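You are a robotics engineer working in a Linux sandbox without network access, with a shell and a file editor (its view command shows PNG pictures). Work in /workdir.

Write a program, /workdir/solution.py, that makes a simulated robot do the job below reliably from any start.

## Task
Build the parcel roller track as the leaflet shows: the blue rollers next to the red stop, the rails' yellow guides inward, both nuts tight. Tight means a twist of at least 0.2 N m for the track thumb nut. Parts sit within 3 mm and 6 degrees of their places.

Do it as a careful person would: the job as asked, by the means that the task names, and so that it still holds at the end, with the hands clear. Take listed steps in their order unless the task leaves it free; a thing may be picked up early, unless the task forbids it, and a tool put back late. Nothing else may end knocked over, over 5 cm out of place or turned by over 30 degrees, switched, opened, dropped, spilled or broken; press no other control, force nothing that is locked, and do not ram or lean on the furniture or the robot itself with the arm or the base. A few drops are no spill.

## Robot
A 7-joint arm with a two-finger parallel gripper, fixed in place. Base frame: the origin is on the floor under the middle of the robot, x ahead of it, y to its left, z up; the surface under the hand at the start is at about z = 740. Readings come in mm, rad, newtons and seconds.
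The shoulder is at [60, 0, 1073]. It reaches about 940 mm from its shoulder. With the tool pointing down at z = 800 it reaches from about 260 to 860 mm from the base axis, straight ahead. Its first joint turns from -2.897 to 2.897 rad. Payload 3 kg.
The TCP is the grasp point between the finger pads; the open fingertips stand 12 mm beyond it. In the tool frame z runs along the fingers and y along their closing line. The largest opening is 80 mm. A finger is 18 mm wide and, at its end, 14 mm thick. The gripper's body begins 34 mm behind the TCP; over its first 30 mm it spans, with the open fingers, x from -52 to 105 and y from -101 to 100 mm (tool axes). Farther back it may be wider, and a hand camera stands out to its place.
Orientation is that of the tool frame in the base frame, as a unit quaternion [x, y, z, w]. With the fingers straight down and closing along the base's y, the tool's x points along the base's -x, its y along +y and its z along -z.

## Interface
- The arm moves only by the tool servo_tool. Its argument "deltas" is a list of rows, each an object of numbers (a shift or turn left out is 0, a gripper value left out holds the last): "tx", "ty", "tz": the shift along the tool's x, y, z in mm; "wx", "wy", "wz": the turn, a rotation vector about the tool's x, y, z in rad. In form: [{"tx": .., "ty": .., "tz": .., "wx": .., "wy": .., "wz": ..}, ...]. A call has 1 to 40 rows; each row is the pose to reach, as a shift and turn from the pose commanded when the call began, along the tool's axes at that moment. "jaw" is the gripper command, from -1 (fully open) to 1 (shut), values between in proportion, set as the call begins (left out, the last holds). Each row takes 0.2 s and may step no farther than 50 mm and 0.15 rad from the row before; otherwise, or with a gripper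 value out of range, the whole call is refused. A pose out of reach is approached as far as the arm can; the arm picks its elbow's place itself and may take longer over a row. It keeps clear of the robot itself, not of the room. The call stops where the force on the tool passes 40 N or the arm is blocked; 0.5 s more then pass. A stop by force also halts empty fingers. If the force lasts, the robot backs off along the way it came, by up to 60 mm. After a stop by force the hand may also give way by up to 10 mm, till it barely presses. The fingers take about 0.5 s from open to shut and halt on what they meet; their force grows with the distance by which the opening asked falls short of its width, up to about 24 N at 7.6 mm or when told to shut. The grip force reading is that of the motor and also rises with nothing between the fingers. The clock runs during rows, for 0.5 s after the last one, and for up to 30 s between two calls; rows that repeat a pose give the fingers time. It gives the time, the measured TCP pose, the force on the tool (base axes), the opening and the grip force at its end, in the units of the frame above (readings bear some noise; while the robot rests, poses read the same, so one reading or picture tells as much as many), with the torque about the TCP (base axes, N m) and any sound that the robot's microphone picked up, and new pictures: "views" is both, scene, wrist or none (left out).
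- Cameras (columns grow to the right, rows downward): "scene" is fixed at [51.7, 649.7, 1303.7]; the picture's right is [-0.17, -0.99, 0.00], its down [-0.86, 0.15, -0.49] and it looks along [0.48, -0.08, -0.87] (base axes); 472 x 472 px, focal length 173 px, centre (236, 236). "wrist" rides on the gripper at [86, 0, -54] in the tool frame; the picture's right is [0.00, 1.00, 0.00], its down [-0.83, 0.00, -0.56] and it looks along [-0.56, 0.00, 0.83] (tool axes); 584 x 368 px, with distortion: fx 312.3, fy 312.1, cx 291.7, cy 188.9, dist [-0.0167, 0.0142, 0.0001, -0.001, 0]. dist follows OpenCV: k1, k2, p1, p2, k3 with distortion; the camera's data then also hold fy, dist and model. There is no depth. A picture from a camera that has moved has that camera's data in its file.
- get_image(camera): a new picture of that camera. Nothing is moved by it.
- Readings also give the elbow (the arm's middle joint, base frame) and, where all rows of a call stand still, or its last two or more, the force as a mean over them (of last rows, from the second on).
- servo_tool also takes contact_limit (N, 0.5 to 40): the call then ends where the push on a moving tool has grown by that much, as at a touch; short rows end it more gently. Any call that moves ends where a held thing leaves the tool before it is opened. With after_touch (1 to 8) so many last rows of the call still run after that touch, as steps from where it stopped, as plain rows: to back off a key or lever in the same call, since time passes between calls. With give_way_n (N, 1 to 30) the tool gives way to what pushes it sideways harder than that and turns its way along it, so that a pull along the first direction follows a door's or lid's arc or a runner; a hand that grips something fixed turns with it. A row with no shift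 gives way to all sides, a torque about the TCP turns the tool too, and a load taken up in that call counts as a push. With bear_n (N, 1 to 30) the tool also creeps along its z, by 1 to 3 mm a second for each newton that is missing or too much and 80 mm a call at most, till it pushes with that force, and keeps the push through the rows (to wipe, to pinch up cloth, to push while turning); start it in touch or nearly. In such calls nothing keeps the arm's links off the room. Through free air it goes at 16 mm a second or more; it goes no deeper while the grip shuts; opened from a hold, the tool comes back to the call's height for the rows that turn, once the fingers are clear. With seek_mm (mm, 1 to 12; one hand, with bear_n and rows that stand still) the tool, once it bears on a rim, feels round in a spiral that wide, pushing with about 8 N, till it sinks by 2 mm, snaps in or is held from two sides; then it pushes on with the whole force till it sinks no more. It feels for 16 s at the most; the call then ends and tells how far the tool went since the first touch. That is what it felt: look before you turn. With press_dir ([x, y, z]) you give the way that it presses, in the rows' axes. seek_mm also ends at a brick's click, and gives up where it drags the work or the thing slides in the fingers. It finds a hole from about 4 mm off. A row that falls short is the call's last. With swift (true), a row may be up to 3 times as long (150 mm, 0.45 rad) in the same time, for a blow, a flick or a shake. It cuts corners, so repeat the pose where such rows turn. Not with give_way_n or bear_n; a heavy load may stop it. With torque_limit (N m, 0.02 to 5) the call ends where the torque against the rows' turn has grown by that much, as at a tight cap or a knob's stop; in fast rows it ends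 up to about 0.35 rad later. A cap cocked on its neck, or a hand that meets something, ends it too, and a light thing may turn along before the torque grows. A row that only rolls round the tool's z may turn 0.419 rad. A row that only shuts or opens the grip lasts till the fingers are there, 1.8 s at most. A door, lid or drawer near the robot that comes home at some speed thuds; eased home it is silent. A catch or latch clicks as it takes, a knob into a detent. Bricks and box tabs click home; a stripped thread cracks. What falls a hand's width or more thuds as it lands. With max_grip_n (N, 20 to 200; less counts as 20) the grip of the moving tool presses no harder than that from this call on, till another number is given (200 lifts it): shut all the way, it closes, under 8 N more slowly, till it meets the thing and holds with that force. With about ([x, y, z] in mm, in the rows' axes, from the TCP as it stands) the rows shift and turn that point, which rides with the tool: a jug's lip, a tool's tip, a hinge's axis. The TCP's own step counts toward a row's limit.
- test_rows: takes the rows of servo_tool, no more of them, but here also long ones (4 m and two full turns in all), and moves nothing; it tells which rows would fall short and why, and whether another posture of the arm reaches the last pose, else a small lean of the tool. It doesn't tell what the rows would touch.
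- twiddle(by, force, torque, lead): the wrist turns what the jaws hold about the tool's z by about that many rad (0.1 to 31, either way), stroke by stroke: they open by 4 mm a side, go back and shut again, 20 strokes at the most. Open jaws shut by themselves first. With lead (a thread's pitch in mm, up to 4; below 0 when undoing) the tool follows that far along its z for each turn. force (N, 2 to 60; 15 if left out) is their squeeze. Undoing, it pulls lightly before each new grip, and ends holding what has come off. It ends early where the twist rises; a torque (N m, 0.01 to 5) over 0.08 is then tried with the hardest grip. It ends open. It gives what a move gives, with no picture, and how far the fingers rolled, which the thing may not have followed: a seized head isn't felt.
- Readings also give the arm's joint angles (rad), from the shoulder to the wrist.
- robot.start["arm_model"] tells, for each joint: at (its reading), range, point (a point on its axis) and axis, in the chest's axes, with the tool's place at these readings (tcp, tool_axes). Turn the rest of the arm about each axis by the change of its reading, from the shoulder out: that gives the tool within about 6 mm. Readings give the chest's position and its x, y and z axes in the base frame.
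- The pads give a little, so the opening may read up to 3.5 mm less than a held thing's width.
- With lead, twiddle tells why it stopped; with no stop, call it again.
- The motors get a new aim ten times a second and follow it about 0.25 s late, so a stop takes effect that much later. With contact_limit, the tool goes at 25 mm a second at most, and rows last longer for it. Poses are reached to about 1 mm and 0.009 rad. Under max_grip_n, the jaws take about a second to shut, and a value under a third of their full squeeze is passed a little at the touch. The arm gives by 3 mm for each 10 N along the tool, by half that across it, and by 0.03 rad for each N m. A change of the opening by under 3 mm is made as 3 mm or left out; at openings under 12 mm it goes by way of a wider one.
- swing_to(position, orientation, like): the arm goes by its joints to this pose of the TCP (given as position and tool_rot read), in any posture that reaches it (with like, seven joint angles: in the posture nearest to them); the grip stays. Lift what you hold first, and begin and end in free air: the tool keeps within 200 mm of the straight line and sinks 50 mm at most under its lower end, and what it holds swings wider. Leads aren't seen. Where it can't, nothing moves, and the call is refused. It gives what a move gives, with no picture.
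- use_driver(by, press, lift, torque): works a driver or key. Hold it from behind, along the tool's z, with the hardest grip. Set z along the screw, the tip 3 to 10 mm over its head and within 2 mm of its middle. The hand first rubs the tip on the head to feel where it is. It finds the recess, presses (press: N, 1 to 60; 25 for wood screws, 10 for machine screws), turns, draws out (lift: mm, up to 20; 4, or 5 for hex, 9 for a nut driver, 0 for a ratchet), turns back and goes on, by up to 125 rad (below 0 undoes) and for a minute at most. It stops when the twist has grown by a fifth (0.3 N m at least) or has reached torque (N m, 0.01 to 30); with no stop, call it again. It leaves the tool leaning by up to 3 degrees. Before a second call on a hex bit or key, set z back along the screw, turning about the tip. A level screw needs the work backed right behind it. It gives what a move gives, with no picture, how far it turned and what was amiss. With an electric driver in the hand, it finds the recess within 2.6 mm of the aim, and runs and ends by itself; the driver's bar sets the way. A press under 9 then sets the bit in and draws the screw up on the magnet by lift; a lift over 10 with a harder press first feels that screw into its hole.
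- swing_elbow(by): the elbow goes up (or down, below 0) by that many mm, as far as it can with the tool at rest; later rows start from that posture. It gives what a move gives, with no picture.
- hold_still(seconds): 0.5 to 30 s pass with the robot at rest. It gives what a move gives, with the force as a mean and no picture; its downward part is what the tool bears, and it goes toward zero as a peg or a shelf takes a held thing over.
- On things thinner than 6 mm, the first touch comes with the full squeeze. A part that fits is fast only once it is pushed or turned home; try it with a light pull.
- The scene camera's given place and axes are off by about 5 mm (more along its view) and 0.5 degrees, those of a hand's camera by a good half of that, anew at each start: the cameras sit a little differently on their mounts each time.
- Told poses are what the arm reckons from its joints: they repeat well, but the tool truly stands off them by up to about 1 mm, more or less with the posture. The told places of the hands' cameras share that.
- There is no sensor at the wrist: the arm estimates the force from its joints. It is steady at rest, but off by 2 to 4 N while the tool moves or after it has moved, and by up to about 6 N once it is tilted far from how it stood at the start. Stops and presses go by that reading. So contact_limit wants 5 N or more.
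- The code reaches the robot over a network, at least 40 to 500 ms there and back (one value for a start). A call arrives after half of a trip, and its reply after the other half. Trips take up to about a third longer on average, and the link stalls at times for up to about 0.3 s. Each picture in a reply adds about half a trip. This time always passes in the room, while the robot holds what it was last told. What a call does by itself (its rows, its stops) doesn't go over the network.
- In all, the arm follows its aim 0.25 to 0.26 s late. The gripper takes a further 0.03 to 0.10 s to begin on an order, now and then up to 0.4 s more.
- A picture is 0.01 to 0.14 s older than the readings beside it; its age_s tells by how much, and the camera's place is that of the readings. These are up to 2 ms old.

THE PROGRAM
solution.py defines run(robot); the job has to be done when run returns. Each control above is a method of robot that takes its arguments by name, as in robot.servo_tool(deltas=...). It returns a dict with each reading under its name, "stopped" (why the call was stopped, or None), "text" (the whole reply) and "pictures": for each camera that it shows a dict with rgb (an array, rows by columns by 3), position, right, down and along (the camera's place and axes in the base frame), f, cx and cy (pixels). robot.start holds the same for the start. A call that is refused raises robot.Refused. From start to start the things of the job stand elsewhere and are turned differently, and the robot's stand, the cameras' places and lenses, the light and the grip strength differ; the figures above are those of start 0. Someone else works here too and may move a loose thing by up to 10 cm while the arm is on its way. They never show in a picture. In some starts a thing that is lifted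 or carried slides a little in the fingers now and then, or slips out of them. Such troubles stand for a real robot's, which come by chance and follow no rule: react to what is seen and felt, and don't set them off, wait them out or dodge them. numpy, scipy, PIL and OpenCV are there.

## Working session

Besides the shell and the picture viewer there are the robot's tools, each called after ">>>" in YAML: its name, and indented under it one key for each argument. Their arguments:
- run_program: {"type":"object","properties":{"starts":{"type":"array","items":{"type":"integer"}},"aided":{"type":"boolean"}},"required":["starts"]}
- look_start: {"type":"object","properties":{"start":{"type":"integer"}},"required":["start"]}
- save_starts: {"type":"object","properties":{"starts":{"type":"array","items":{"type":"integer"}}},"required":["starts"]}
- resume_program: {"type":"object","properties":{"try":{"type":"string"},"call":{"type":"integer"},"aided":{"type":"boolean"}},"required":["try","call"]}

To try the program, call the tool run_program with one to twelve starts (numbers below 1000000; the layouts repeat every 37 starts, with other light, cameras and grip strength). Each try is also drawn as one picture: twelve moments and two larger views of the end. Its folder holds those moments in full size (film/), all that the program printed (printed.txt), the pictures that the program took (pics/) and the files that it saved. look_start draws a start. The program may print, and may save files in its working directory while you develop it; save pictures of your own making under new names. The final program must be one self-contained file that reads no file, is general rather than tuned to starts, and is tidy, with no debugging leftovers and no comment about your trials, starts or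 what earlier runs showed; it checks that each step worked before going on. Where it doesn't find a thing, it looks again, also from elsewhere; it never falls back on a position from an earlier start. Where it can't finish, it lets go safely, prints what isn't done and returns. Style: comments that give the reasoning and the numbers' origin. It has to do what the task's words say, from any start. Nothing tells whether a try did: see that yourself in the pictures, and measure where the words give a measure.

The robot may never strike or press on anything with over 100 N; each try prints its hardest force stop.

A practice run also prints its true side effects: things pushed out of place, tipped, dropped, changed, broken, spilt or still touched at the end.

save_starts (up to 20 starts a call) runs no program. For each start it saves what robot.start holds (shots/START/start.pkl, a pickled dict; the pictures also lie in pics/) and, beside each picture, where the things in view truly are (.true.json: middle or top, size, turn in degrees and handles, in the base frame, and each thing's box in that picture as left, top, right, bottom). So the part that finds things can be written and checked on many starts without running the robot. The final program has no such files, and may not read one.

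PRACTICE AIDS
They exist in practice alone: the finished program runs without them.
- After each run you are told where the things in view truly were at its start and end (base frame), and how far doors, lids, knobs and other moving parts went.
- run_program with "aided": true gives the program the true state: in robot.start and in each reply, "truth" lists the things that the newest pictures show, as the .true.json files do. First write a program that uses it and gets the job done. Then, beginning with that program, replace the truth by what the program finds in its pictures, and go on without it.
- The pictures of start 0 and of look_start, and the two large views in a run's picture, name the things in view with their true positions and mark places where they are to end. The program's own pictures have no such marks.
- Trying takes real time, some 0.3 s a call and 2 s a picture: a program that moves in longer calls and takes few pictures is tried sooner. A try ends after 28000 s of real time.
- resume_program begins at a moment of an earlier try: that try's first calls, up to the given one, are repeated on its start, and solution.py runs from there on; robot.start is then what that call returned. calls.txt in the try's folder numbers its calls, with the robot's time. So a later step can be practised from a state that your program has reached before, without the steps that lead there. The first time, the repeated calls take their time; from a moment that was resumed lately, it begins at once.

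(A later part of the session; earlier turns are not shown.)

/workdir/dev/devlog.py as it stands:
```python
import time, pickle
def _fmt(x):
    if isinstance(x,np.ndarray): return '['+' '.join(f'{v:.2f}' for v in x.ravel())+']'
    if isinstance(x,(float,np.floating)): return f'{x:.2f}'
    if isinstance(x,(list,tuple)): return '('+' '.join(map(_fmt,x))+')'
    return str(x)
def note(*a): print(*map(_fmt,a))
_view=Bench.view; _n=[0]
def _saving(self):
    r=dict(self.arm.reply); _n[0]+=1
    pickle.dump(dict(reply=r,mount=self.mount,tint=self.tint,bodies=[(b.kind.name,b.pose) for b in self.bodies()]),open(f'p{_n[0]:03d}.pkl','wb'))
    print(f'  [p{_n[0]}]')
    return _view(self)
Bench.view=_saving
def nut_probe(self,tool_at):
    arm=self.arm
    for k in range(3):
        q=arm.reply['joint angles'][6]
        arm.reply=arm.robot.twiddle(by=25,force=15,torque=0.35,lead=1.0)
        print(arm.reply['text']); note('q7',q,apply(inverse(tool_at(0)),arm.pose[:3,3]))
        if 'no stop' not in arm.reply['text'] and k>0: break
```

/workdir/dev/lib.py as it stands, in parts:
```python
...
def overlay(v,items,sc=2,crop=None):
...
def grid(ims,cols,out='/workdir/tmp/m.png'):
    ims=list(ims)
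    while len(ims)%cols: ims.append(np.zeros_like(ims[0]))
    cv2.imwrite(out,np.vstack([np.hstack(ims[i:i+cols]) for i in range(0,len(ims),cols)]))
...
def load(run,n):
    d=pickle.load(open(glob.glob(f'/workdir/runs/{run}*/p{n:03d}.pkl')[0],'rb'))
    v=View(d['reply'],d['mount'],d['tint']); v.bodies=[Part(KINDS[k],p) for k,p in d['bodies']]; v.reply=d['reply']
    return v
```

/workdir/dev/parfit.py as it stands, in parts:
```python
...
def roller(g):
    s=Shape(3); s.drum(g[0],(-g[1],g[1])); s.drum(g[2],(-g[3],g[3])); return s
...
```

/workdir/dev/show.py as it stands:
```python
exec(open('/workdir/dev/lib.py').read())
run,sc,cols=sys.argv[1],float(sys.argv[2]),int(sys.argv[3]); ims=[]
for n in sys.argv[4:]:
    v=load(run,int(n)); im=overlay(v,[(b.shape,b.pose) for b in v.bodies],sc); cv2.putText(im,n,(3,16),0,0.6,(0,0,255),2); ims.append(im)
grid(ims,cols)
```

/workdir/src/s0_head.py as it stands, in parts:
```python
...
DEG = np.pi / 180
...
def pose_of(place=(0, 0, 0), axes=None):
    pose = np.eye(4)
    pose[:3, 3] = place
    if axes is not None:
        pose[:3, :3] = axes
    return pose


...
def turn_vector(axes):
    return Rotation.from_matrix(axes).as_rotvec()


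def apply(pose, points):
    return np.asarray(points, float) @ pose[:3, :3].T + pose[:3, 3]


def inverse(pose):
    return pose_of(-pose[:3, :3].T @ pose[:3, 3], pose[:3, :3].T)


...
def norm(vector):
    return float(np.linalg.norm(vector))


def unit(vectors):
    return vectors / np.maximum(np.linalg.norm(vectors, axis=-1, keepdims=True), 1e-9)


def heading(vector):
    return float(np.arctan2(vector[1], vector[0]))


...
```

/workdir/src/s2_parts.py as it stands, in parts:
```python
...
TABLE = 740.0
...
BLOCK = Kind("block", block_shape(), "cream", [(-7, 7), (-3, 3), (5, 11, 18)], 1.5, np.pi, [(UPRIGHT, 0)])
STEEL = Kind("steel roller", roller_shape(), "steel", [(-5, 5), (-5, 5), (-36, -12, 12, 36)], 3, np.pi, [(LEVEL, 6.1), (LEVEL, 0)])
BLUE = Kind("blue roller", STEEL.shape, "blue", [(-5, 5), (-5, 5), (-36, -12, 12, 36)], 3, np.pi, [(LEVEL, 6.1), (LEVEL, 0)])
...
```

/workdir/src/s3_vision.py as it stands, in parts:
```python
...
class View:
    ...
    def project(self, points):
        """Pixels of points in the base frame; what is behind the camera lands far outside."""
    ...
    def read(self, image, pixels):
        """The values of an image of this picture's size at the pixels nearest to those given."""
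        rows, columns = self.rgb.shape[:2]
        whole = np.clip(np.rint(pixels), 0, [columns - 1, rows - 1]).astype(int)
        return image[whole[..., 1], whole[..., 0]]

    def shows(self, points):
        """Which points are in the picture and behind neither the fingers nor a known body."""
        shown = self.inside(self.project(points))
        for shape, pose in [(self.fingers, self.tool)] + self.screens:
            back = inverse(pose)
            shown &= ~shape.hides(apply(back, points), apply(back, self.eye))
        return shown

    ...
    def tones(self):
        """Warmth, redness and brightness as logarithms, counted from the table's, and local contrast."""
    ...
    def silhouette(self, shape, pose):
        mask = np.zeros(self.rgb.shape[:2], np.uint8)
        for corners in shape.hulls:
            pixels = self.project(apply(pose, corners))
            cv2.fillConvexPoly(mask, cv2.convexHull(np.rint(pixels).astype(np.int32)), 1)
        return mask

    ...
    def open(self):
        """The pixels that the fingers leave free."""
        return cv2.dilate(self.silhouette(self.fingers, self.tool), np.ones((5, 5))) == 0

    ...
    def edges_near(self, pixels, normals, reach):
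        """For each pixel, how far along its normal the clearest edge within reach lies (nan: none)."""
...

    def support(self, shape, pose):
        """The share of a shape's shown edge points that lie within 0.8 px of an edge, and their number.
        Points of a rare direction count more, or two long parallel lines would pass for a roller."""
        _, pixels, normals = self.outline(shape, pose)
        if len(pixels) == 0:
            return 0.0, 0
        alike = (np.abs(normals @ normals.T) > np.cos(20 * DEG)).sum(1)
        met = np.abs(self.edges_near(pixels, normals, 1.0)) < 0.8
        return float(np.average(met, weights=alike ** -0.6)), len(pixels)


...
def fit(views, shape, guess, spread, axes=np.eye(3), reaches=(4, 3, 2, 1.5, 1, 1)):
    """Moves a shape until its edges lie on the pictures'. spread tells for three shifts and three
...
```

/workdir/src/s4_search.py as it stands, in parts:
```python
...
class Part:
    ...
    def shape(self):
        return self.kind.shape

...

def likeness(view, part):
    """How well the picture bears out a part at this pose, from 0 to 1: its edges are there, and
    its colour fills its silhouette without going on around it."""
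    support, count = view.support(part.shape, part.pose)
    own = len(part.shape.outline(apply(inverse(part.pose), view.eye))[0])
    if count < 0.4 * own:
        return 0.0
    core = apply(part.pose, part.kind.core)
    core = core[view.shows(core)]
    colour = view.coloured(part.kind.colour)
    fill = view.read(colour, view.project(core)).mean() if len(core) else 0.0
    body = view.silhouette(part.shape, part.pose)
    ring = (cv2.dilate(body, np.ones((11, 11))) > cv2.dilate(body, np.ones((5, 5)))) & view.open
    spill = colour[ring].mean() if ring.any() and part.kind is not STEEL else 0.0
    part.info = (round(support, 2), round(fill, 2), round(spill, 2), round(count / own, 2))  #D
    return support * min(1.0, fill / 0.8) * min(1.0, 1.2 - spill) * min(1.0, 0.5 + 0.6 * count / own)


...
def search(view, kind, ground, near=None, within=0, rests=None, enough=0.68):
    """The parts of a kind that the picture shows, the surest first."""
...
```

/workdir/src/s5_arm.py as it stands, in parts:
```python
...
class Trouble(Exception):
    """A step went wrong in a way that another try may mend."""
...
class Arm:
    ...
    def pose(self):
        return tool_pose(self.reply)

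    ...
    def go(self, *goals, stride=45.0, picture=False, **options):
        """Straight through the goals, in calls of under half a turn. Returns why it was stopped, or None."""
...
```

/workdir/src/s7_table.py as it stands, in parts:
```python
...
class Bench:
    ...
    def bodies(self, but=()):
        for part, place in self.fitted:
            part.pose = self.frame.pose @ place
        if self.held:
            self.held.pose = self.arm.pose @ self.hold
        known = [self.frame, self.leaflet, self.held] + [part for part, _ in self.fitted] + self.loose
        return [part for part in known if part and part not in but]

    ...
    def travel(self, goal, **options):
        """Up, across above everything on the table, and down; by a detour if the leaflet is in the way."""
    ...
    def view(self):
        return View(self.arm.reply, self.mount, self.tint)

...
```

>>> run_program:
  starts: [0]

```text
start 0: the program crashed; ended at 66 s after 15 calls; force stops 0; side effects: none; picture: runs/014_start0/film.png
truly, at the start (base frame, mm): track frame middle [350.0, 570.0, 769.0], turned -43.0 degrees; bearing block middle [310.0, 284.0, 751.0], turned -42.0 degrees; bearing block middle [383.0, 243.0, 751.0], turned -43.0 degrees; bearing block middle [546.0, 221.0, 751.0], turned -63.0 degrees; bearing block middle [335.0, 368.0, 751.0], turned -68.0 degrees; bearing block middle [414.0, 321.0, 751.0], turned -24.0 degrees; bearing block middle [403.0, 211.0, 751.0], turned -54.0 degrees; bearing block middle [505.0, 432.0, 751.0], turned -35.0 degrees; bearing block middle [532.0, 394.0, 751.0], turned -53.0 degrees; bearing block middle [565.0, 427.0, 751.0], turned -65.0 degrees; bearing block middle [429.0, 370.0, 751.0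], turned -38.0 degrees; steel roller middle [124.0, 719.0, 759.0], turned 40.0 degrees; steel roller middle [167.0, 755.0, 759.0], turned 40.0 degrees; steel roller middle [253.0, 827.0, 759.0], turned 40.0 degrees; blue brake roller middle [81.0, 683.0, 759.0], turned 40.0 degrees; blue brake roller middle [210.0, 791.0, 759.0], turned 40.0 degrees
truly, at the end (base frame, mm): track frame middle [350.0, 570.0, 769.0], turned -43.0 degrees; bearing block middle [310.0, 284.0, 751.0], turned -42.0 degrees; bearing block middle [335.0, 368.0, 751.0], turned -68.0 degrees; bearing block middle [414.0, 321.0, 751.0], turned -24.0 degrees; steel roller middle [124.0, 719.0, 759.0], turned 40.0 degrees; steel roller middle [167.0, 755.0, 759.0], turned 40.0 degrees; steel roller middle [253.0, 827.0, 759.0], turned 40.0 degrees; blue brake roller middle [81.0, 683.0, 759.0], turned 40.0 degrees; blue brake roller middle [210.0, 791.0, 759.0], turned 40.0 degrees; guide rail middle [180.0, 449.0, 751.0], turned -52.0 degrees; guide rail middle [237.0, 500.0, 751.0], turned -45.0 degrees; red end stop middle [522.0, 339.0, 771.0], turned 49.0 degrees; track thumb nut middle [529.0, 625.0, 756.0], turned -31.0 degrees; track thumb nut middle [583.0, 360.0, 756.0], turned -41.0 degrees; ribbed board middle [167.0, 755.0, 745.0], turned -50.0 degrees; red tape gun middle [-123.0, 962.0, 769.0], turned 50.0 degrees
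1 0.41 0.96)) ([-104.65 204.97 4.86] 0.73 (0.73 1.00 0.01 0.91)) ([-226.05 395.91 4.86] 0.53 (0.72 0.88 0.46 1.00)))
  [p7]
  new block [565.88 426.72 751.33] 115.43 (0.88 1.00 0.00 1.00)
  new block [505.09 432.46 751.33] 145.66 (0.84 1.00 0.00 1.00)
  new block [532.59 394.35 751.33] 126.90 (0.83 1.00 0.00 1.00)
  new stop [521.90 339.67 772.00] 48.11 (0.98 1.00 0.00 1.00)
  new nut [583.68 359.87 756.00] 0.00 (0.87 1.00 0.00 1.00)
  new nut [529.77 626.49 756.00] 0.00 (0.85 1.00 0.08 1.00)
  [p8]
  new block [335.49 367.96 751.33] 110.53 (0.83 1.00 0.00 1.00)
  new block [414.57 320.95 751.33] 154.97 (0.80 1.00 0.00 1.00)
  new block [547.38 220.24 751.33] 115.96 (0.76 1.00 0.00 1.00)
  new block [383.49 243.17 751.33] 135.29 (0.76 1.00 0.00 1.00)
  new block [403.32 210.63 751.33] 125.85 (0.76 1.00 0.00 1.00)
  new block [430.23 369.26 751.33] 141.15 (0.69 1.00 0.00 1.00)
  [p9]
  new block [310.30 283.50 751.33] 138.98 (0.69 1.00 0.00 1.00)
  new rail [168.61 439.68 758.00] -52.33 (0.95 1.00 0.00 1.00)
  new rail [226.46 489.44 758.00] -44.78 (0.83 1.00 0.00 0.99)
  [p10]
  new steel roller [168.60 756.76 759.06] 39.93 (0.70 1.00 0.00 1.00)
  new blue roller [212.21 792.91 759.06] 40.40 (0.81 1.00 0.00 0.78)
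  [p11]
  new steel roller [124.91 719.54 759.06] 40.01 (0.76 1.00 0.00 1.00)
  new blue roller [82.05 683.51 759.06] 40.00 (0.76 1.00 0.00 0.74)
  [p12]
  [p13]
  [p14]
Traceback (most recent call last):
  File "solution.py", line 1258, in run
    bench.survey()
    ~~~~~~~~~~~~^^
  File "solution.py", line 1103, in survey
    self.look_on()
    ~~~~~~~~~~~~^^
  File "solution.py", line 1099, in look_on
    self.review(self.look(place, 310, aside, -8 * DEG), self.missing())
                ~~~~~~~~~^^^^^^^^^^^^^^^^^^^^^^^^^^^^^
  File "solution.py", line 1007, in look
    self.travel(tool, picture=True, opening=80)
    ~~~~~~~~~~~^^^^^^^^^^^^^^^^^^^^^^^^^^^^^^^^
  File "solution.py", line 987, in travel
    arm.move(*route, *([] if route and np.allclose(route[-1], goal) else [goal]), **options)
    ~~~~~~~~^^^^^^^^^^^^^^^^^^^^^^^^^^^^^^^^^^^^^^^^^^^^^^^^^^^^^^^^^^^^^^^^^^^^^^^^^^^^^^^^
  File "solution.py", line 835, in move
    raise Trouble(stopped or "the arm fell short of a pose")
<run_path>.Trouble: the arm fell short of a pose
```

```bash
cd /workdir; python dev/show.py 014 1 3 6 7 8 9 10 11 12 13 14; tail -3 runs/014_start0/calls.txt; python - <<'E'
exec(open('dev/lib.py').read())
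for n in range(1,15):
    v=load('014',n); print(n,np.round(v.tool[:3,3]),np.round(v.reply['joint angles'],2),round(heading(-v.tool[:3,0])/DEG))
print(pickle.load(open('shots/0/start.pkl','rb'))['arm_model'])
E
```

```text
13 53.8 s servo_tool
14 59.1 s servo_tool
15 65.6 s servo_tool
1 [ 320.  342. 1030.] [ 0.98 -0.37 -0.05  2.61 -0.03  0.76  0.02] 53
2 [290. 565. 905.] [ 1.13  0.39  0.06  1.99 -0.04  0.76  1.16] 3
3 [338. 545. 914.] [ 0.91  0.49  0.22  1.78 -0.11  1.1   0.07] 63
4 [386. 520. 904.] [ 0.65  0.44  0.38  1.97 -0.23  0.78 -1.08] 128
5 [386. 576. 912.] [ 0.63  0.54  0.49  1.83 -0.5   0.79 -1.97] -167
6 [ 267.  366. 1023.] [ 0.69 -0.51  0.44  2.82  0.61  0.41 -0.57] 68
7 [552. 424. 953.] [ 0.43  0.53  0.34  1.64 -0.19  1.15  0.11] 41
8 [380. 274. 953.] [ 0.33 -0.14  0.38  2.53  0.07  0.88 -0.04] 40
9 [148. 316. 955.] [ 0.77 -0.49  0.57  2.8   0.32  0.93 -0.25] 74
10 [ 99. 618. 951.] [ 0.91  0.52  0.69  1.77 -0.35  1.13  0.23] 86
11 [210. 724. 953.] [ 1.06  0.92  0.54  1.05 -0.42  1.42  0.17] 78
12 [517. 598. 953.] [ 0.71  0.96  0.39  0.92 -0.31  1.45  0.11] 53
13 [700. 365. 954.] [ 0.35  0.86  0.28  1.07 -0.21  1.38  0.09] 30
14 [418. 130. 952.] [ 0.07 -0.26  0.29  2.65  0.09  0.87 -0.06] 19
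{'at': [0.91612, -0.03281, 0.00593, 2.21674, 0.00035, 0.95784, 0.92171], 'range': [[-2.86234, 2.86234], [-1.72788, 1.72788], [-2.86234, 2.86234], [0.10472, 3.03687], [-2.86234, 2.86234], [-0.57596, 3.12414], [-3.64774, 2.07694]], 'point': [[60.0, 0.0, 0.0], [60.0, 0.0, 0.0], [53.7, -8.2, 315.8], [103.5, 57.5, 318.5], [322.0, 345.5, 165.0], [322.0, 345.5, 165.0], [375.1, 415.6, 58.0]], 'axis': [[0.0, 0.0, 1.0], [-0.7932, 0.6089, 0.0], [-0.02, -0.0261, 0.9995], [-0.7968, 0.6043, -0.0002], [0.4943, 0.6516, -0.5755], [-0.7967, 0.6044, 0.0], [-0.0001, -0.0001, -1.0]], 'slides': [False, False, False, False, False, False, False], 'tcp': [375.1, 415.6, -42.0], 'tool_axes': [[-1.0, 0.0, 0.0001], [0.0, 1.0, -0.0001], [-0.0001, -0.0001, -1.0]]}
```

View /workdir/tmp/m.png

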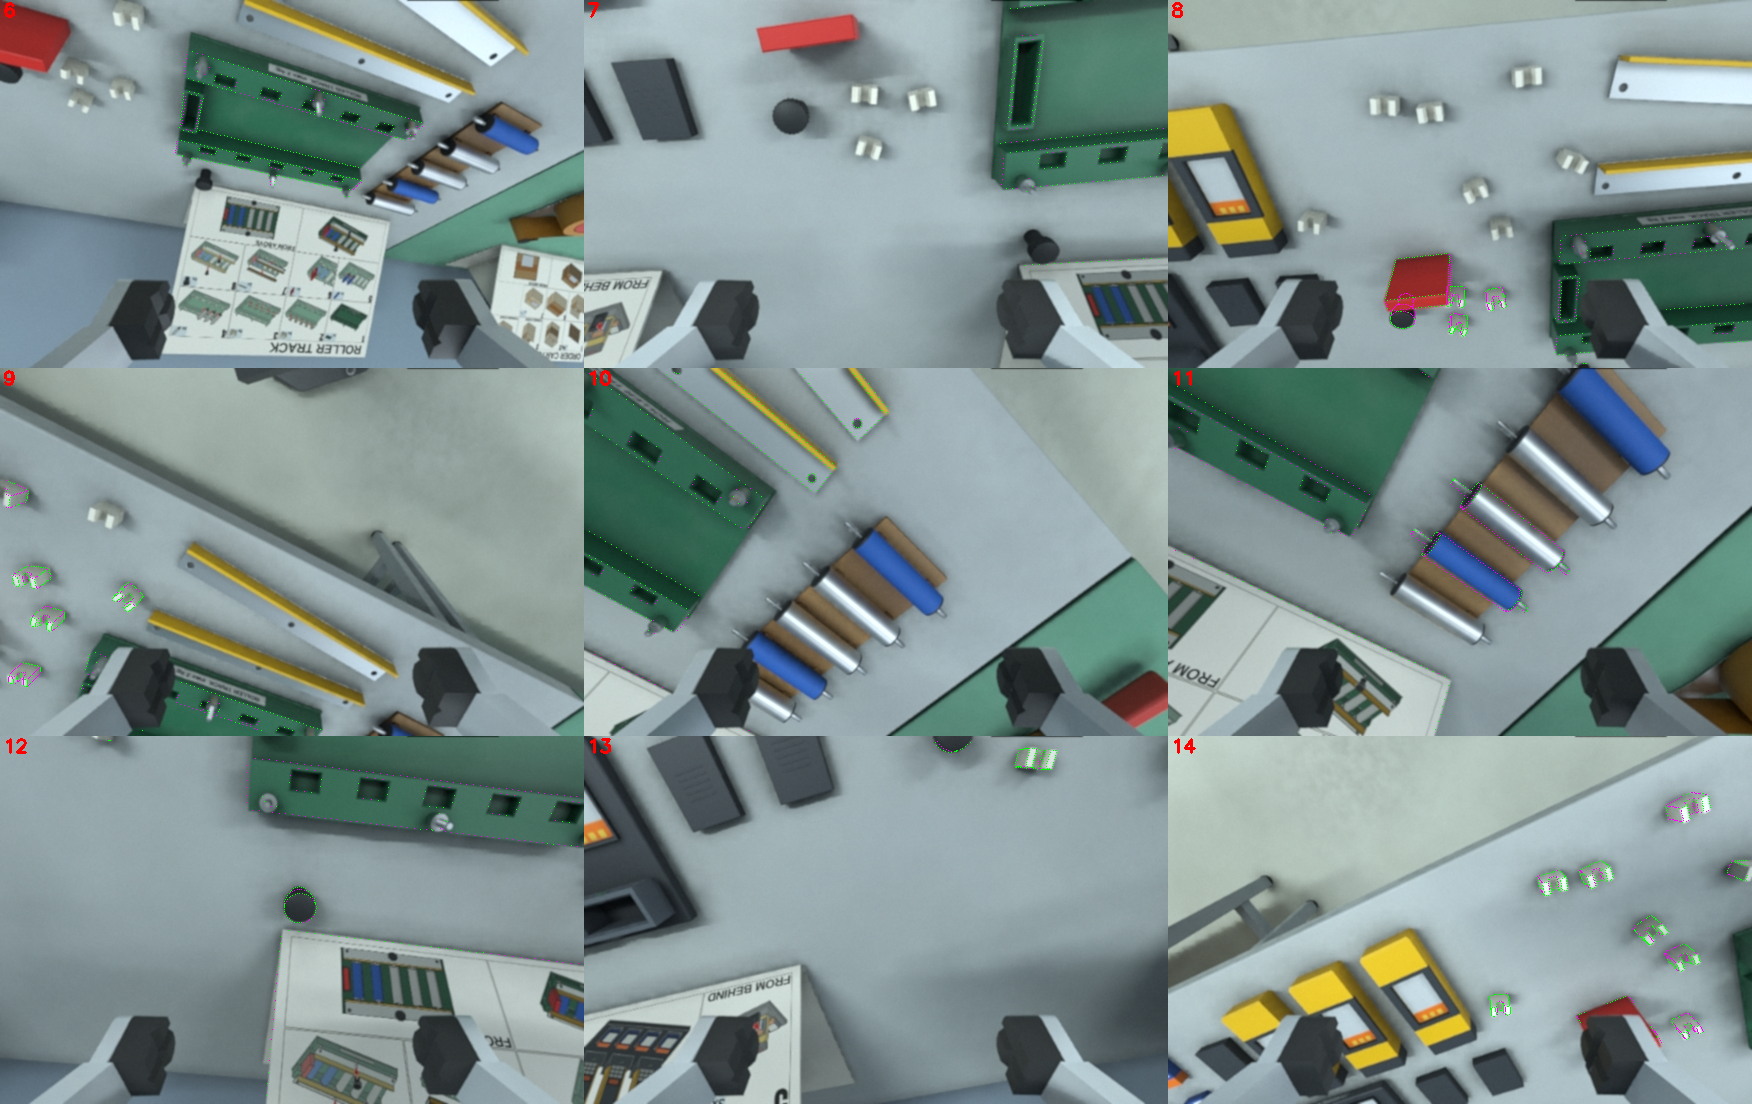

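```bash
cd /workdir; cat > tmp/t5.py <<'E'
exec(open('dev/lib.py').read())
np.set_printoptions(precision=2,suppress=True,linewidth=160)
ims=[]
for n in (10,11):
    v=load('014',n); g=lambda p: np.full(len(p),TABLE)
    found=search(v,STEEL,g,enough=0.3)+search(v,BLUE,g,enough=0.3)
    for p in found:
        P=fit([v],p.shape,p.pose,(2,2,2,0,0,0.02))
        print(n,p.kind.name,p.middle,round(p.score,2),p.info,round(p.rough,2),P[:3,3],v.support(p.shape,P))
    im=overlay(v,[(p.shape,p.pose) for p in found],5)
    if n==11: cv2.imwrite('tmp/m.png',im[:1500,1000:2600])
E
python tmp/t5.py
```

```text
10 steel roller [168.6  756.76 759.06] 0.7 (0.7, np.float64(1.0), 0.0, 1.0) 0.61 [168.05 755.06 761.06] (0.6989361228867073, 170)
10 steel roller [125.54 720.52 759.06] 0.63 (0.63, np.float64(1.0), 0.0, 1.0) 0.86 [125.27 719.28 760.8 ] (0.6833730498338504, 168)
10 steel roller [153.11 667.2  759.06] 0.31 (0.31, np.float64(0.88), 0.0, 1.0) 0.44 [152.78 668.32 755.45] (0.31880889606160673, 169)
10 steel roller [240.6  736.92 759.06] 0.31 (0.34, np.float64(1.0), 0.0, 0.67) 0.43 [239.54 735.62 760.6 ] (0.2766483293937082, 109)
10 steel roller [258.27 865.48 759.06] 0.3 (0.35, np.float64(0.89), 0.0, 0.61) 0.44 [258.21 866.49 758.67] (0.37791240562956835, 106)
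10 blue roller [212.21 792.91 759.06] 0.78 (0.81, np.float64(1.0), np.float64(0.0), 0.78) 0.7 [212.42 793.22 758.7 ] (0.7989287886397598, 135)
10 blue roller [ 82.31 684.27 759.06] 0.66 (0.66, np.float64(1.0), np.float64(0.0), 1.0) 0.93 [ 82.34 684.32 758.89] (0.6625021002481705, 169)
11 steel roller [124.91 719.54 759.06] 0.76 (0.76, np.float64(1.0), 0.0, 1.0) 0.94 [124.86 719.59 758.85] (0.7707256401272095, 168)
11 steel roller [167.75 755.53 759.06] 0.7 (0.7, np.float64(1.0), 0.0, 1.0) 0.94 [167.75 755.52 759.08] (0.7038900051506658, 168)
11 steel roller [253.96 828.14 759.06] 0.61 (0.61, np.float64(1.0), 0.0, 1.0) 0.84 [253.61 827.38 760.16] (0.6761469051672334, 171)
11 steel roller [572.97 852.32 759.06] 0.42 (0.53, np.float64(0.88), 0.0, 0.47) 0.49 [573.55 852.72 758.6 ] (0.5264523982039693, 81)
11 steel roller [365.58 892.4  759.06] 0.36 (0.39, np.float64(0.91), 0.0, 0.67) 0.5 [365.96 893.3  758.3 ] (0.40012435526866313, 113)
11 steel roller [447.97 755.93 759.06] 0.35 (0.37, np.float64(0.88), 0.0, 0.78) 0.51 [442.82 752.45 765.23] (0.39449515950775704, 131)
11 steel roller [168.15 677.36 759.06] 0.35 (0.35, np.float64(0.88), 0.0, 0.8) 0.54 [166.98 677.91 753.4 ] (0.4268152393320666, 126)
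11 blue roller [ 82.05 683.51 759.06] 0.71 (0.76, np.float64(1.0), np.float64(0.0), 0.74) 0.75 [ 80.42 684.36 756.19] (0.7673119082600767, 125)
11 blue roller [210.69 791.47 759.06] 0.63 (0.63, np.float64(1.0), np.float64(0.0), 1.0) 0.92 [211.2  792.6  756.21] (0.6908711919470835, 170)
```

View /workdir/tmp/m.png

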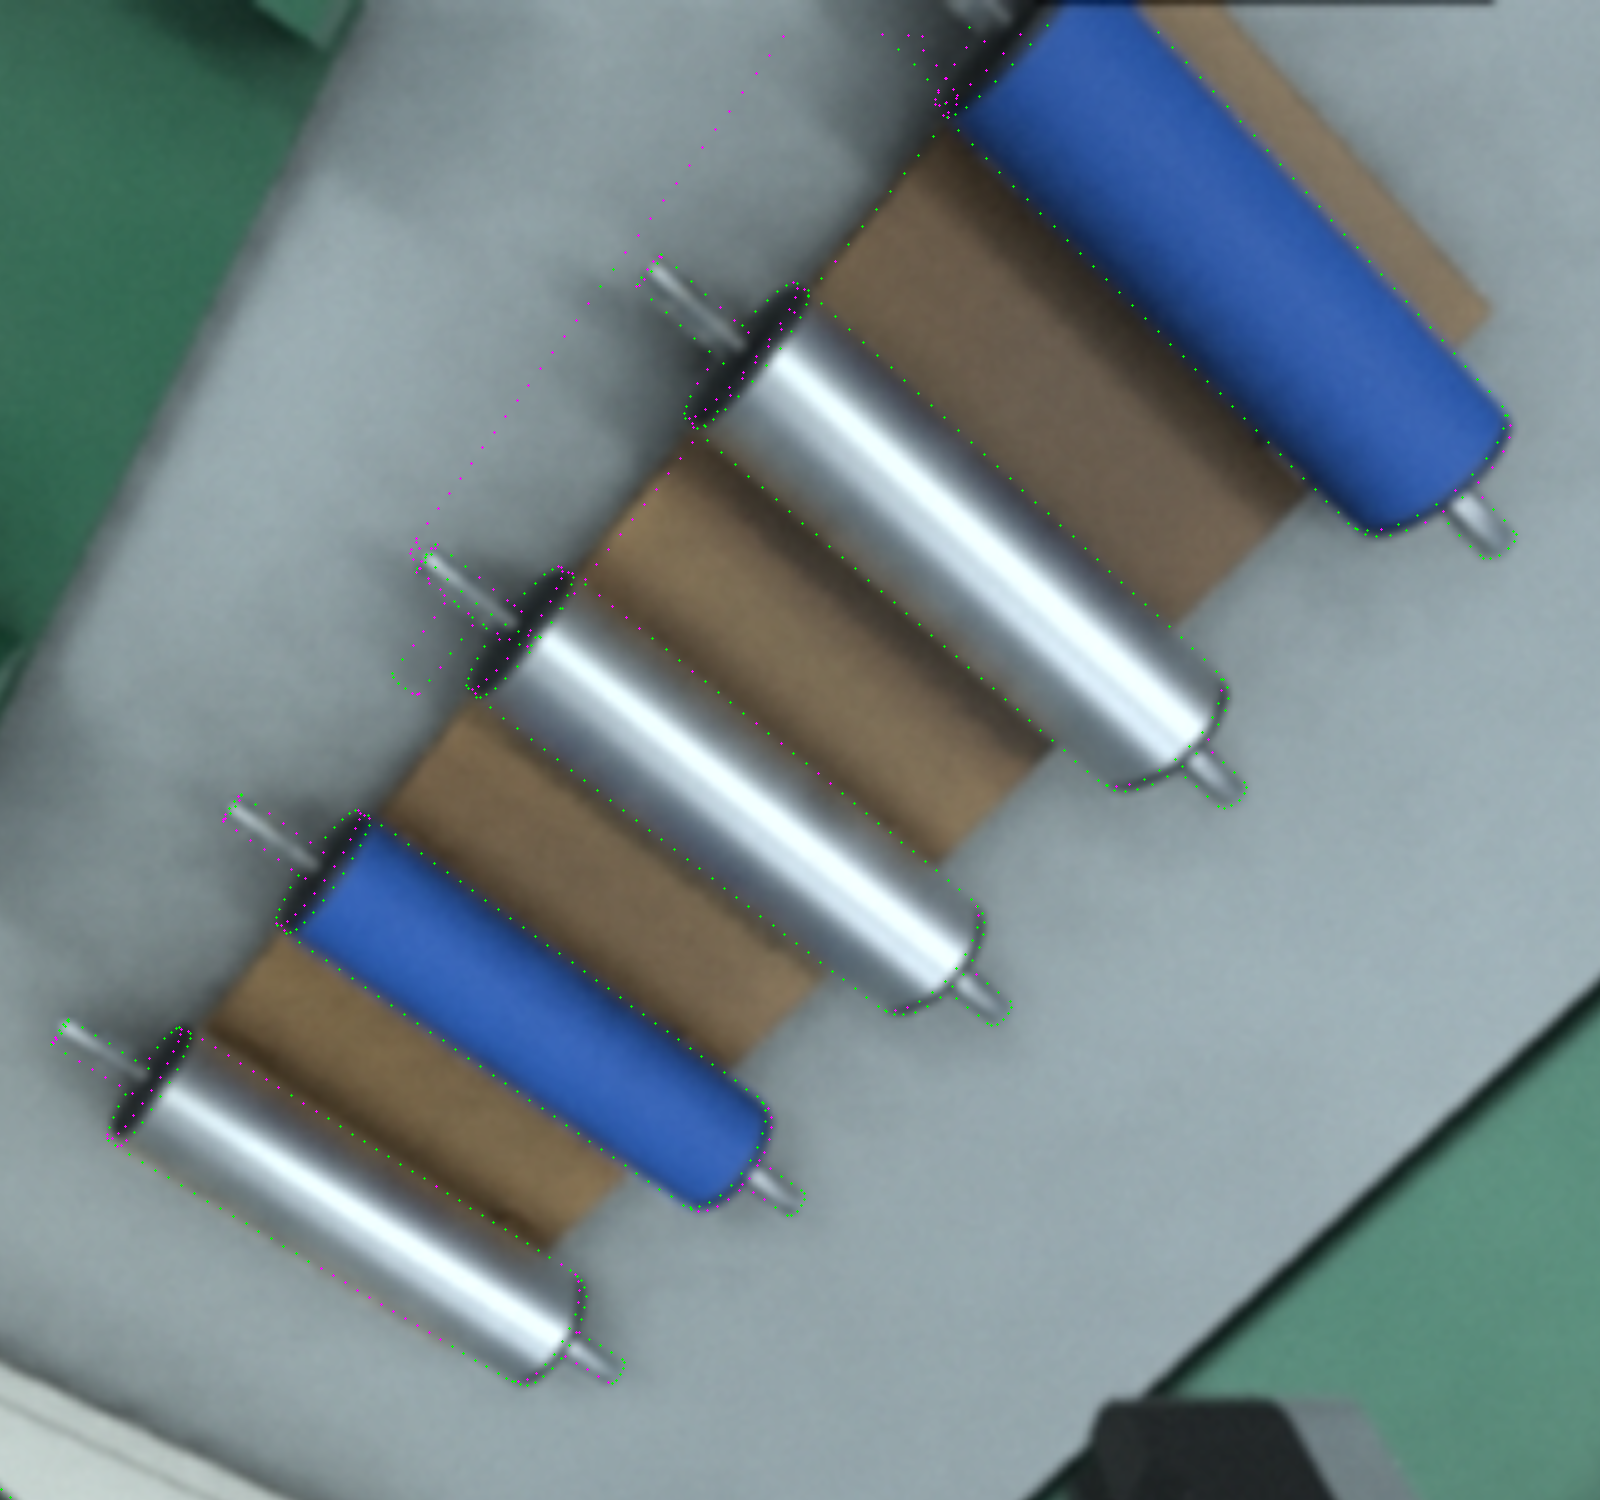

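```bash
cd /workdir; cat tmp/det.py; sed -n 55,70p dev/parfit.py; ls runs/012_start16 | head -30
```

```text
exec(open('dev/parfit.py').read())
import time
M=pickle.load(open('tmp/mounts.pkl','rb'))
TINT={0:(-.08,-.11),5:(-.13,-.10),7:(-.03,-.07),10:(-.04,-.08)}
NAME={'track frame':FRAME,'bearing block':BLOCK,'steel roller':STEEL,'blue brake roller':BLUE,'guide rail':RAIL,'red end stop':STOP,'track thumb nut':NUT}
kinds=[globals()[k] for k in sys.argv[1].split(',')]
for kind in kinds:
  good=[];bad=[];ims=[];T=0;miss=0
  for s in S:
    allt=[t for n,r in R[s] for t in r['truth'] if NAME.get(t['name']) is kind]
    for i,(n,r) in enumerate(R[s]):
        if i%2: continue
        v=View(r,M[s],np.array(TINT[s])); t0=time.time(); v.screens=[(LEAFLET.shape,tp(t)@pose_of((0,-96,5),lying(60,0,0))) for t in [t for n,r in R[s] for t in r['truth'] if t['name']=='track leaflet'][:1]]
        ps=search(v,kind,lambda p:np.full(len(p),TABLE+(4 if kind in(STEEL,BLUE) else 0)),enough=0.4); T+=time.time()-t0
        for p in ps:
            c=apply(p.pose,[0,-8 if kind is RAIL else 0,0])
            ok=any(norm((c-t['centre'])[:2])<3 for t in allt)
            (good if ok else bad).append((round(p.score,2),round(p.rough,2),p.info,s,i,int(norm(p.middle-v.eye)),overlay(v,[(p.shape,p.pose)],3 if kind.radius<30 else 1,(p.middle,100))))
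  good.sort(key=lambda g:g[0]); bad.sort(key=lambda g:-g[0])
  print(kind.name,'time/view',round(T/72,2),'good',len(good),np.percentile([g[0] for g in good],[0,5,25,50,75]),'rough',np.percentile([g[1] for g in good],[0,5,50]),'bad',len(bad),[b[0] for b in bad][:30])
  for g in good[:8]+bad[:24]:
      cv2.putText(g[-1],f'{g[0]} s{g[3]} v{g[4]} d{g[5]}',(2,14),0,0.5,(0,0,255),1); cv2.putText(g[-1],' '.join(map(str,map(float,g[2]))),(2,194),0,0.5,(0,0,255),1)
  grid([g[-1] for g in good[:8]+bad[:24]],8,f'tmp/det_{kind.name.split()[0]}.png')
                        if len(B)==len(A): break
                    D.append((B-A)[idx]/e)
                o.append((pts,np.array(D),pix,n))
            obs.append(o)
        x0=xs.copy()
        def res(x):
            P,M=unpack(x); out=[]
            for (vs,_,_),p,m,o in zip(groups,P,M,obs):
                for v,(pts,D,pix,n) in zip(vs,o):
                    if len(pts): out.append(misfit(v,(pts+np.tensordot(x[:ng]-x0[:ng],D,1),pix,n),p,None if m is None else v.told@m))
            return np.r_[np.concatenate(out),x*0.1]
        r=least_squares(res,xs,loss='cauchy',f_scale=0.4); xs=r.x
    print(make.__name__,(g0+xs[:ng]).round(2).tolist(),'med',np.median(abs(r.fun)).round(2))
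    return g0+xs[:ng],*unpack(xs)
S=(0,5,7,10); R={s:[(f.split('_')[-1][:-4],pickle.load(open(f,'rb'))) for f in sorted(glob.glob(f'runs/009_start{s}/v*.pkl'))] for s in S}
def tp(t,z=740): return pose_of([*t['centre'][:2],z],turn(Z*t['yaw']*DEG))
calls.txt
film
film.png
pics
printed.txt
solution.py
w0.pkl
w1.pkl
w2.pkl
```

```bash
cd /workdir; python - <<'E'
p='src/s3_vision.py'; s=open(p).read()
s=s.replace('''    def support(self, shape, pose):
        """The share of a shape's shown edge points that lie within 0.8 px of an edge, and their number.''','''    def support(self, shape, pose, within=0.8):
        """The share of a shape's shown edge points that lie within so many pixels of an edge, and their number.''')
s=s.replace("met = np.abs(self.edges_near(pixels, normals, 1.0)) < 0.8","met = np.abs(self.edges_near(pixels, normals, within / 0.8)) < within")
open(p,'w').write(s)
p='src/s4_search.py'; s=open(p).read()
s=s.replace('''    support, count = view.support(part.shape, part.pose)
''','''    # A roller's thin black caps and shiny axle blur its edges.
    support, count = view.support(part.shape, part.pose, 1.4 if part.kind in (STEEL, BLUE) else 0.8)
''')
s=s.replace('''    body = view.silhouette(part.shape, part.pose)
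''','''    if part.kind is STEEL:
        fill *= sheen(view, part)
    body = view.silhouette(part.shape, part.pose)
''')
s=s.replace('''def likeness(view, part):''','''def sheen(view, roller):
    """Steel has the table's colour, but its brightness runs in streaks along the tube: this
    is the share of the brightness' variance that lies across it."""
    across = unit(np.cross(roller.pose[:3, 2], view.eye - roller.middle))
    offsets = np.mgrid[-10:11:2, -42:43:6].transpose(1, 2, 0)
    points = roller.middle + offsets @ np.array([across, roller.pose[:3, 2]])
    shown = view.shows(points.reshape(-1, 3)).reshape(points.shape[:2]).all(0)
    bright = view.read(view.tones[..., 2], view.project(points[:, shown]))
    return float(bright.mean(1).var() / (bright.var() + 0.003)) if shown.sum() > 4 else 0.0


def likeness(view, part):''')
open(p,'w').write(s)
p='src/s7_table.py'; s=open(p).read()
s=s.replace('''        self.travel(tool, picture=True, opening=80)
        return self.view()
''','''        try:
            self.travel(tool, picture=True, opening=80)
        except Trouble:                   # a picture from a little short of there does as well
            self.arm.go(self.arm.pose, picture=True, opening=80)
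        return self.view()
''')
open(p,'w').write(s)
p='src/s5_arm.py'; s=open(p).read()
s=s.replace('''            raise Trouble(stopped or "the arm''','''            note("   SHORT", goals[-1][:3, 3], off[:3, 3], turn_vector(off[:3, :3]) / DEG, np.array(self.reply["joint angles"]))  #D
            raise Trouble(stopped or "the arm''')
open(p,'w').write(s)
E
sed -i 's/TABLE+(4 if kind in(STEEL,BLUE) else 0)/TABLE/' tmp/det.py; python tmp/det.py STEEL,BLUE; python tmp/t5.py | grep -v " 0\.[0-4]"; python dev/mk.py dev/devlog.py
```

```text
steel roller time/view 0.67 good 31 [0.69  0.725 0.82  0.87  0.92 ] rough [0.55000001 0.67000002 0.89999998] bad 29 [np.float64(0.6), 0.58, np.float64(0.57), 0.55, np.float64(0.53), 0.52, 0.5, np.float64(0.5), 0.5, 0.49, np.float64(0.49), np.float64(0.49), 0.49, 0.48, np.float64(0.48), 0.47, np.float64(0.45), np.float64(0.45), 0.45, np.float64(0.44), np.float64(0.43), 0.43, np.float64(0.42), np.float64(0.42), np.float64(0.42), np.float64(0.41), 0.41, np.float64(0.41), np.float64(0.4)]
blue roller time/view 0.06 good 33 [0.61 0.67 0.8  0.86 0.91] rough [0.55000001 0.65000001 0.83999997] bad 2 [0.96, 0.81]
10 blue roller [212.21 792.91 759.06] 0.86 (0.89, np.float64(1.0), np.float64(0.0), 0.78) 0.7 [212.42 793.22 758.7 ] (0.7989287886397598, 135)
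10 blue roller [ 82.31 684.27 759.06] 0.84 (0.84, np.float64(1.0), np.float64(0.0), 1.0) 0.93 [ 82.34 684.32 758.89] (0.6625021002481705, 169)
11 blue roller [ 82.05 683.51 759.06] 0.78 (0.83, np.float64(1.0), np.float64(0.0), 0.74) 0.75 [ 80.42 684.36 756.19] (0.7673119082600767, 125)
11 blue roller [210.69 791.47 759.06] 0.75 (0.75, np.float64(1.0), np.float64(0.0), 1.0) 0.92 [211.2  792.6  756.21] (0.6908711919470835, 170)
```

>>> run_program:
  starts: [0]

```text
start 0: the program ran to its end; ended at 135 s after 77 calls; force stops 0; side effects: none; picture: runs/015_start0/film.png
truly, at the start (base frame, mm): track frame middle [350.0, 570.0, 769.0], turned -43.0 degrees; bearing block middle [310.0, 284.0, 751.0], turned -42.0 degrees; bearing block middle [383.0, 243.0, 751.0], turned -43.0 degrees; bearing block middle [546.0, 221.0, 751.0], turned -63.0 degrees; bearing block middle [335.0, 368.0, 751.0], turned -68.0 degrees; bearing block middle [414.0, 321.0, 751.0], turned -24.0 degrees; bearing block middle [403.0, 211.0, 751.0], turned -54.0 degrees; bearing block middle [505.0, 432.0, 751.0], turned -35.0 degrees; bearing block middle [532.0, 394.0, 751.0], turned -53.0 degrees; bearing block middle [565.0, 427.0, 751.0], turned -65.0 degrees; bearing block middle [429.0, 370.0, 751.0], turned -38.0 degrees; steel roller middle [124.0, 719.0, 759.0], turned 40.0 degrees; steel roller middle [167.0, 755.0, 759.0], turned 40.0 degrees; steel roller middle [253.0, 827.0, 759.0], turned 40.0 degrees; blue brake roller middle [81.0, 683.0, 759.0], turned 40.0 degrees; blue brake roller middle [210.0, 791.0, 759.0], turned 40.0 degrees
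truly, at the end (base frame, mm): track frame middle [350.0, 570.0, 769.0], turned -43.0 degrees; bearing block middle [358.0, 651.0, 771.0], turned -43.0 degrees; bearing block middle [321.0, 686.0, 771.0], turned -43.0 degrees; bearing block middle [467.0, 549.0, 771.0], turned -44.0 degrees; bearing block middle [372.0, 486.0, 757.0], turned -46.0 degrees; bearing block middle [430.0, 583.0, 771.0], turned -44.0 degrees; steel roller middle [124.0, 719.0, 759.0], turned 40.0 degrees; steel roller middle [167.0, 755.0, 759.0], turned 40.0 degrees; steel roller middle [253.0, 827.0, 759.0], turned 40.0 degrees; blue brake roller middle [81.0, 683.0, 759.0], turned 40.0 degrees; blue brake roller middle [210.0, 791.0, 759.0], turned 40.0 degrees; guide rail middle [180.0, 449.0, 751.0], turned -52.0 degrees; guide rail middle [237.0, 500.0, 751.0], turned -45.0 degrees; track thumb nut middle [529.0, 625.0, 756.0], turned -31.0 degrees; ribbed board middle [167.0, 755.0, 745.0], turned -50.0 degrees; track leaflet middle [482.0, 860.0, 873.0], turned -45.0 degrees
orce on the tool changed by as much as was asked; the commanded pose now lies on the row's line, as far along as the tool got ()
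  down [0.75 -0.01 -1.18] (0.40 -1.40 1.00)
  [p17]
  placed [0.07 -0.57 1.95] (0.97 101)
block at 50 in the far wall 77.70 20
  plan cost 0.98 [565.47 426.70 751.33] width 20 lean 0.00 yaws (-13 -11) room 15.00
  [p18]
  hover [-0.08 0.04 0.00] 2.08 ()
  shut 19.50 23.60 [0.71 -0.59 0.50]
  [p19]
  in hand [1.62 -0.06 -1.21] [0.03 1.44 0.69] 0.80
  frame [0.30 0.15 0.33] -0.04 (0.75 175)
  settled [0.05 0.34 0.50]
   stop: stopped in row 4: the force on the tool changed by as much as was asked; the commanded pose now lies on the row's line, as far along as the tool got ()
  down [0.64 -0.40 -8.32] (-0.80 -2.00 1.70)
  [p20]
  placed [-0.47 -1.06 1.18] (0.93 99)
block at -100 in the far wall 90.70 21
  plan cost 1.36 [413.47 321.11 751.33] width 20 lean 0.00 yaws (22 -22) room 15.00
  [p21]
  hover [0.48 0.20 0.00] 2.07 ()
  shut 19.20 23.60 [0.36 0.54 -0.20]
  [p22]
  in hand [1.86 -0.05 -0.76] [0.06 1.25 -0.03] 0.83
  frame [0.92 0.04 -0.40] 0.03 (0.81 105)
  settled [-0.06 -0.06 -0.14]
   stop: stopped in row 4: the force on the tool changed by as much as was asked; the commanded pose now lies on the row's line, as far along as the tool got ()
  down [1.09 0.76 -8.26] (-1.10 0.10 1.60)
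  [p23]
  placed [-1.61 -1.37 1.38] (0.93 99)
block at 100 in the far wall 109.20 22
  plan cost 1.33 [504.66 432.06 751.33] width 20 lean 0.00 yaws (11 -7) room 8.23
  [p24]
  hover [-0.02 -0.31 0.00] 2.07 ()
  shut 19.50 24.10 [-0.05 -0.15 0.90]
  [p25]
  in hand [1.14 -0.07 -0.75] [0.12 0.54 0.13] 0.79
  frame [-1.33 -0.09 0.64] -0.03 (0.71 143)
  settled [-0.63 0.33 0.00]
   stop: stopped in row 4: the force on the tool changed by as much as was asked; the commanded pose now lies on the row's line, as far along as the tool got ()
  down [-0.56 0.57 -9.50] (0.80 0.70 0.60)
  [p26]
  placed [-0.41 -0.59 0.97] (0.95 99)
block at 0 in the near wall 127.50 23
  plan cost 1.14 [532.44 394.12 751.33] width 20 lean 0.00 yaws (-4 -18) room 6.45
  [p27]
  hover [-0.02 0.04 0.00] 1.93 ()
  shut 19.20 24.10 [-0.06 -0.24 -0.10]
   stop: stopped in row 8: the held thing left the tool; the commanded pose is now the measured one ()
   SHORT [306.34 523.97 804.43] [-0.40 -5.55 -35.27] [0.10 -0.28 0.39] [0.67 0.50 0.45 2.10 -0.36 0.62 0.56]
block at 0 in the near wall: stopped in row 8: the held thing left the tool; the commanded pose is now the measured one
```

```bash
cd /workdir; grep -n "steel\|survey" runs/015_start0/printed.txt; cat > tmp/t6.py <<'E'
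exec(open('dev/lib.py').read())
np.set_printoptions(precision=2,suppress=True,linewidth=160)
ims=[]
for n in (16,19,22,25):
    v=load('015',n); b=[b for b in v.bodies if b.kind is BLOCK and norm(b.middle-v.tool[:3,3])<30][0]
    ims.append(overlay(v,[(b.shape,b.pose)],6,(b.middle,330)))
for n in (17,20,23,26):
    v=load('015',n); F=v.bodies[0].pose
    c=apply(inverse(F),v.tool[:3,3]); P=F@pose_of((round(c[0]/50)*50,64,20))
    ims.append(overlay(v,[(BLOCK.shape,P)],9,(apply(P,(0,0,14)),330)))
grid(ims,4)
E
python tmp/t6.py
```

```text
30:  new steel roller [167.67 756.56 759.06] 40.23 (0.85 0.95 0.00 1.00)
34:  new steel roller [253.38 828.43 759.06] 40.86 (0.86 0.94 0.00 1.00)
35:  new steel roller [124.41 719.55 759.06] 40.14 (0.81 0.95 0.00 1.00)
36:survey 5 Counter({'block': 10, 'steel roller': 3, 'nut': 2, 'rail': 2, 'blue roller': 2, 'stop': 1})
```

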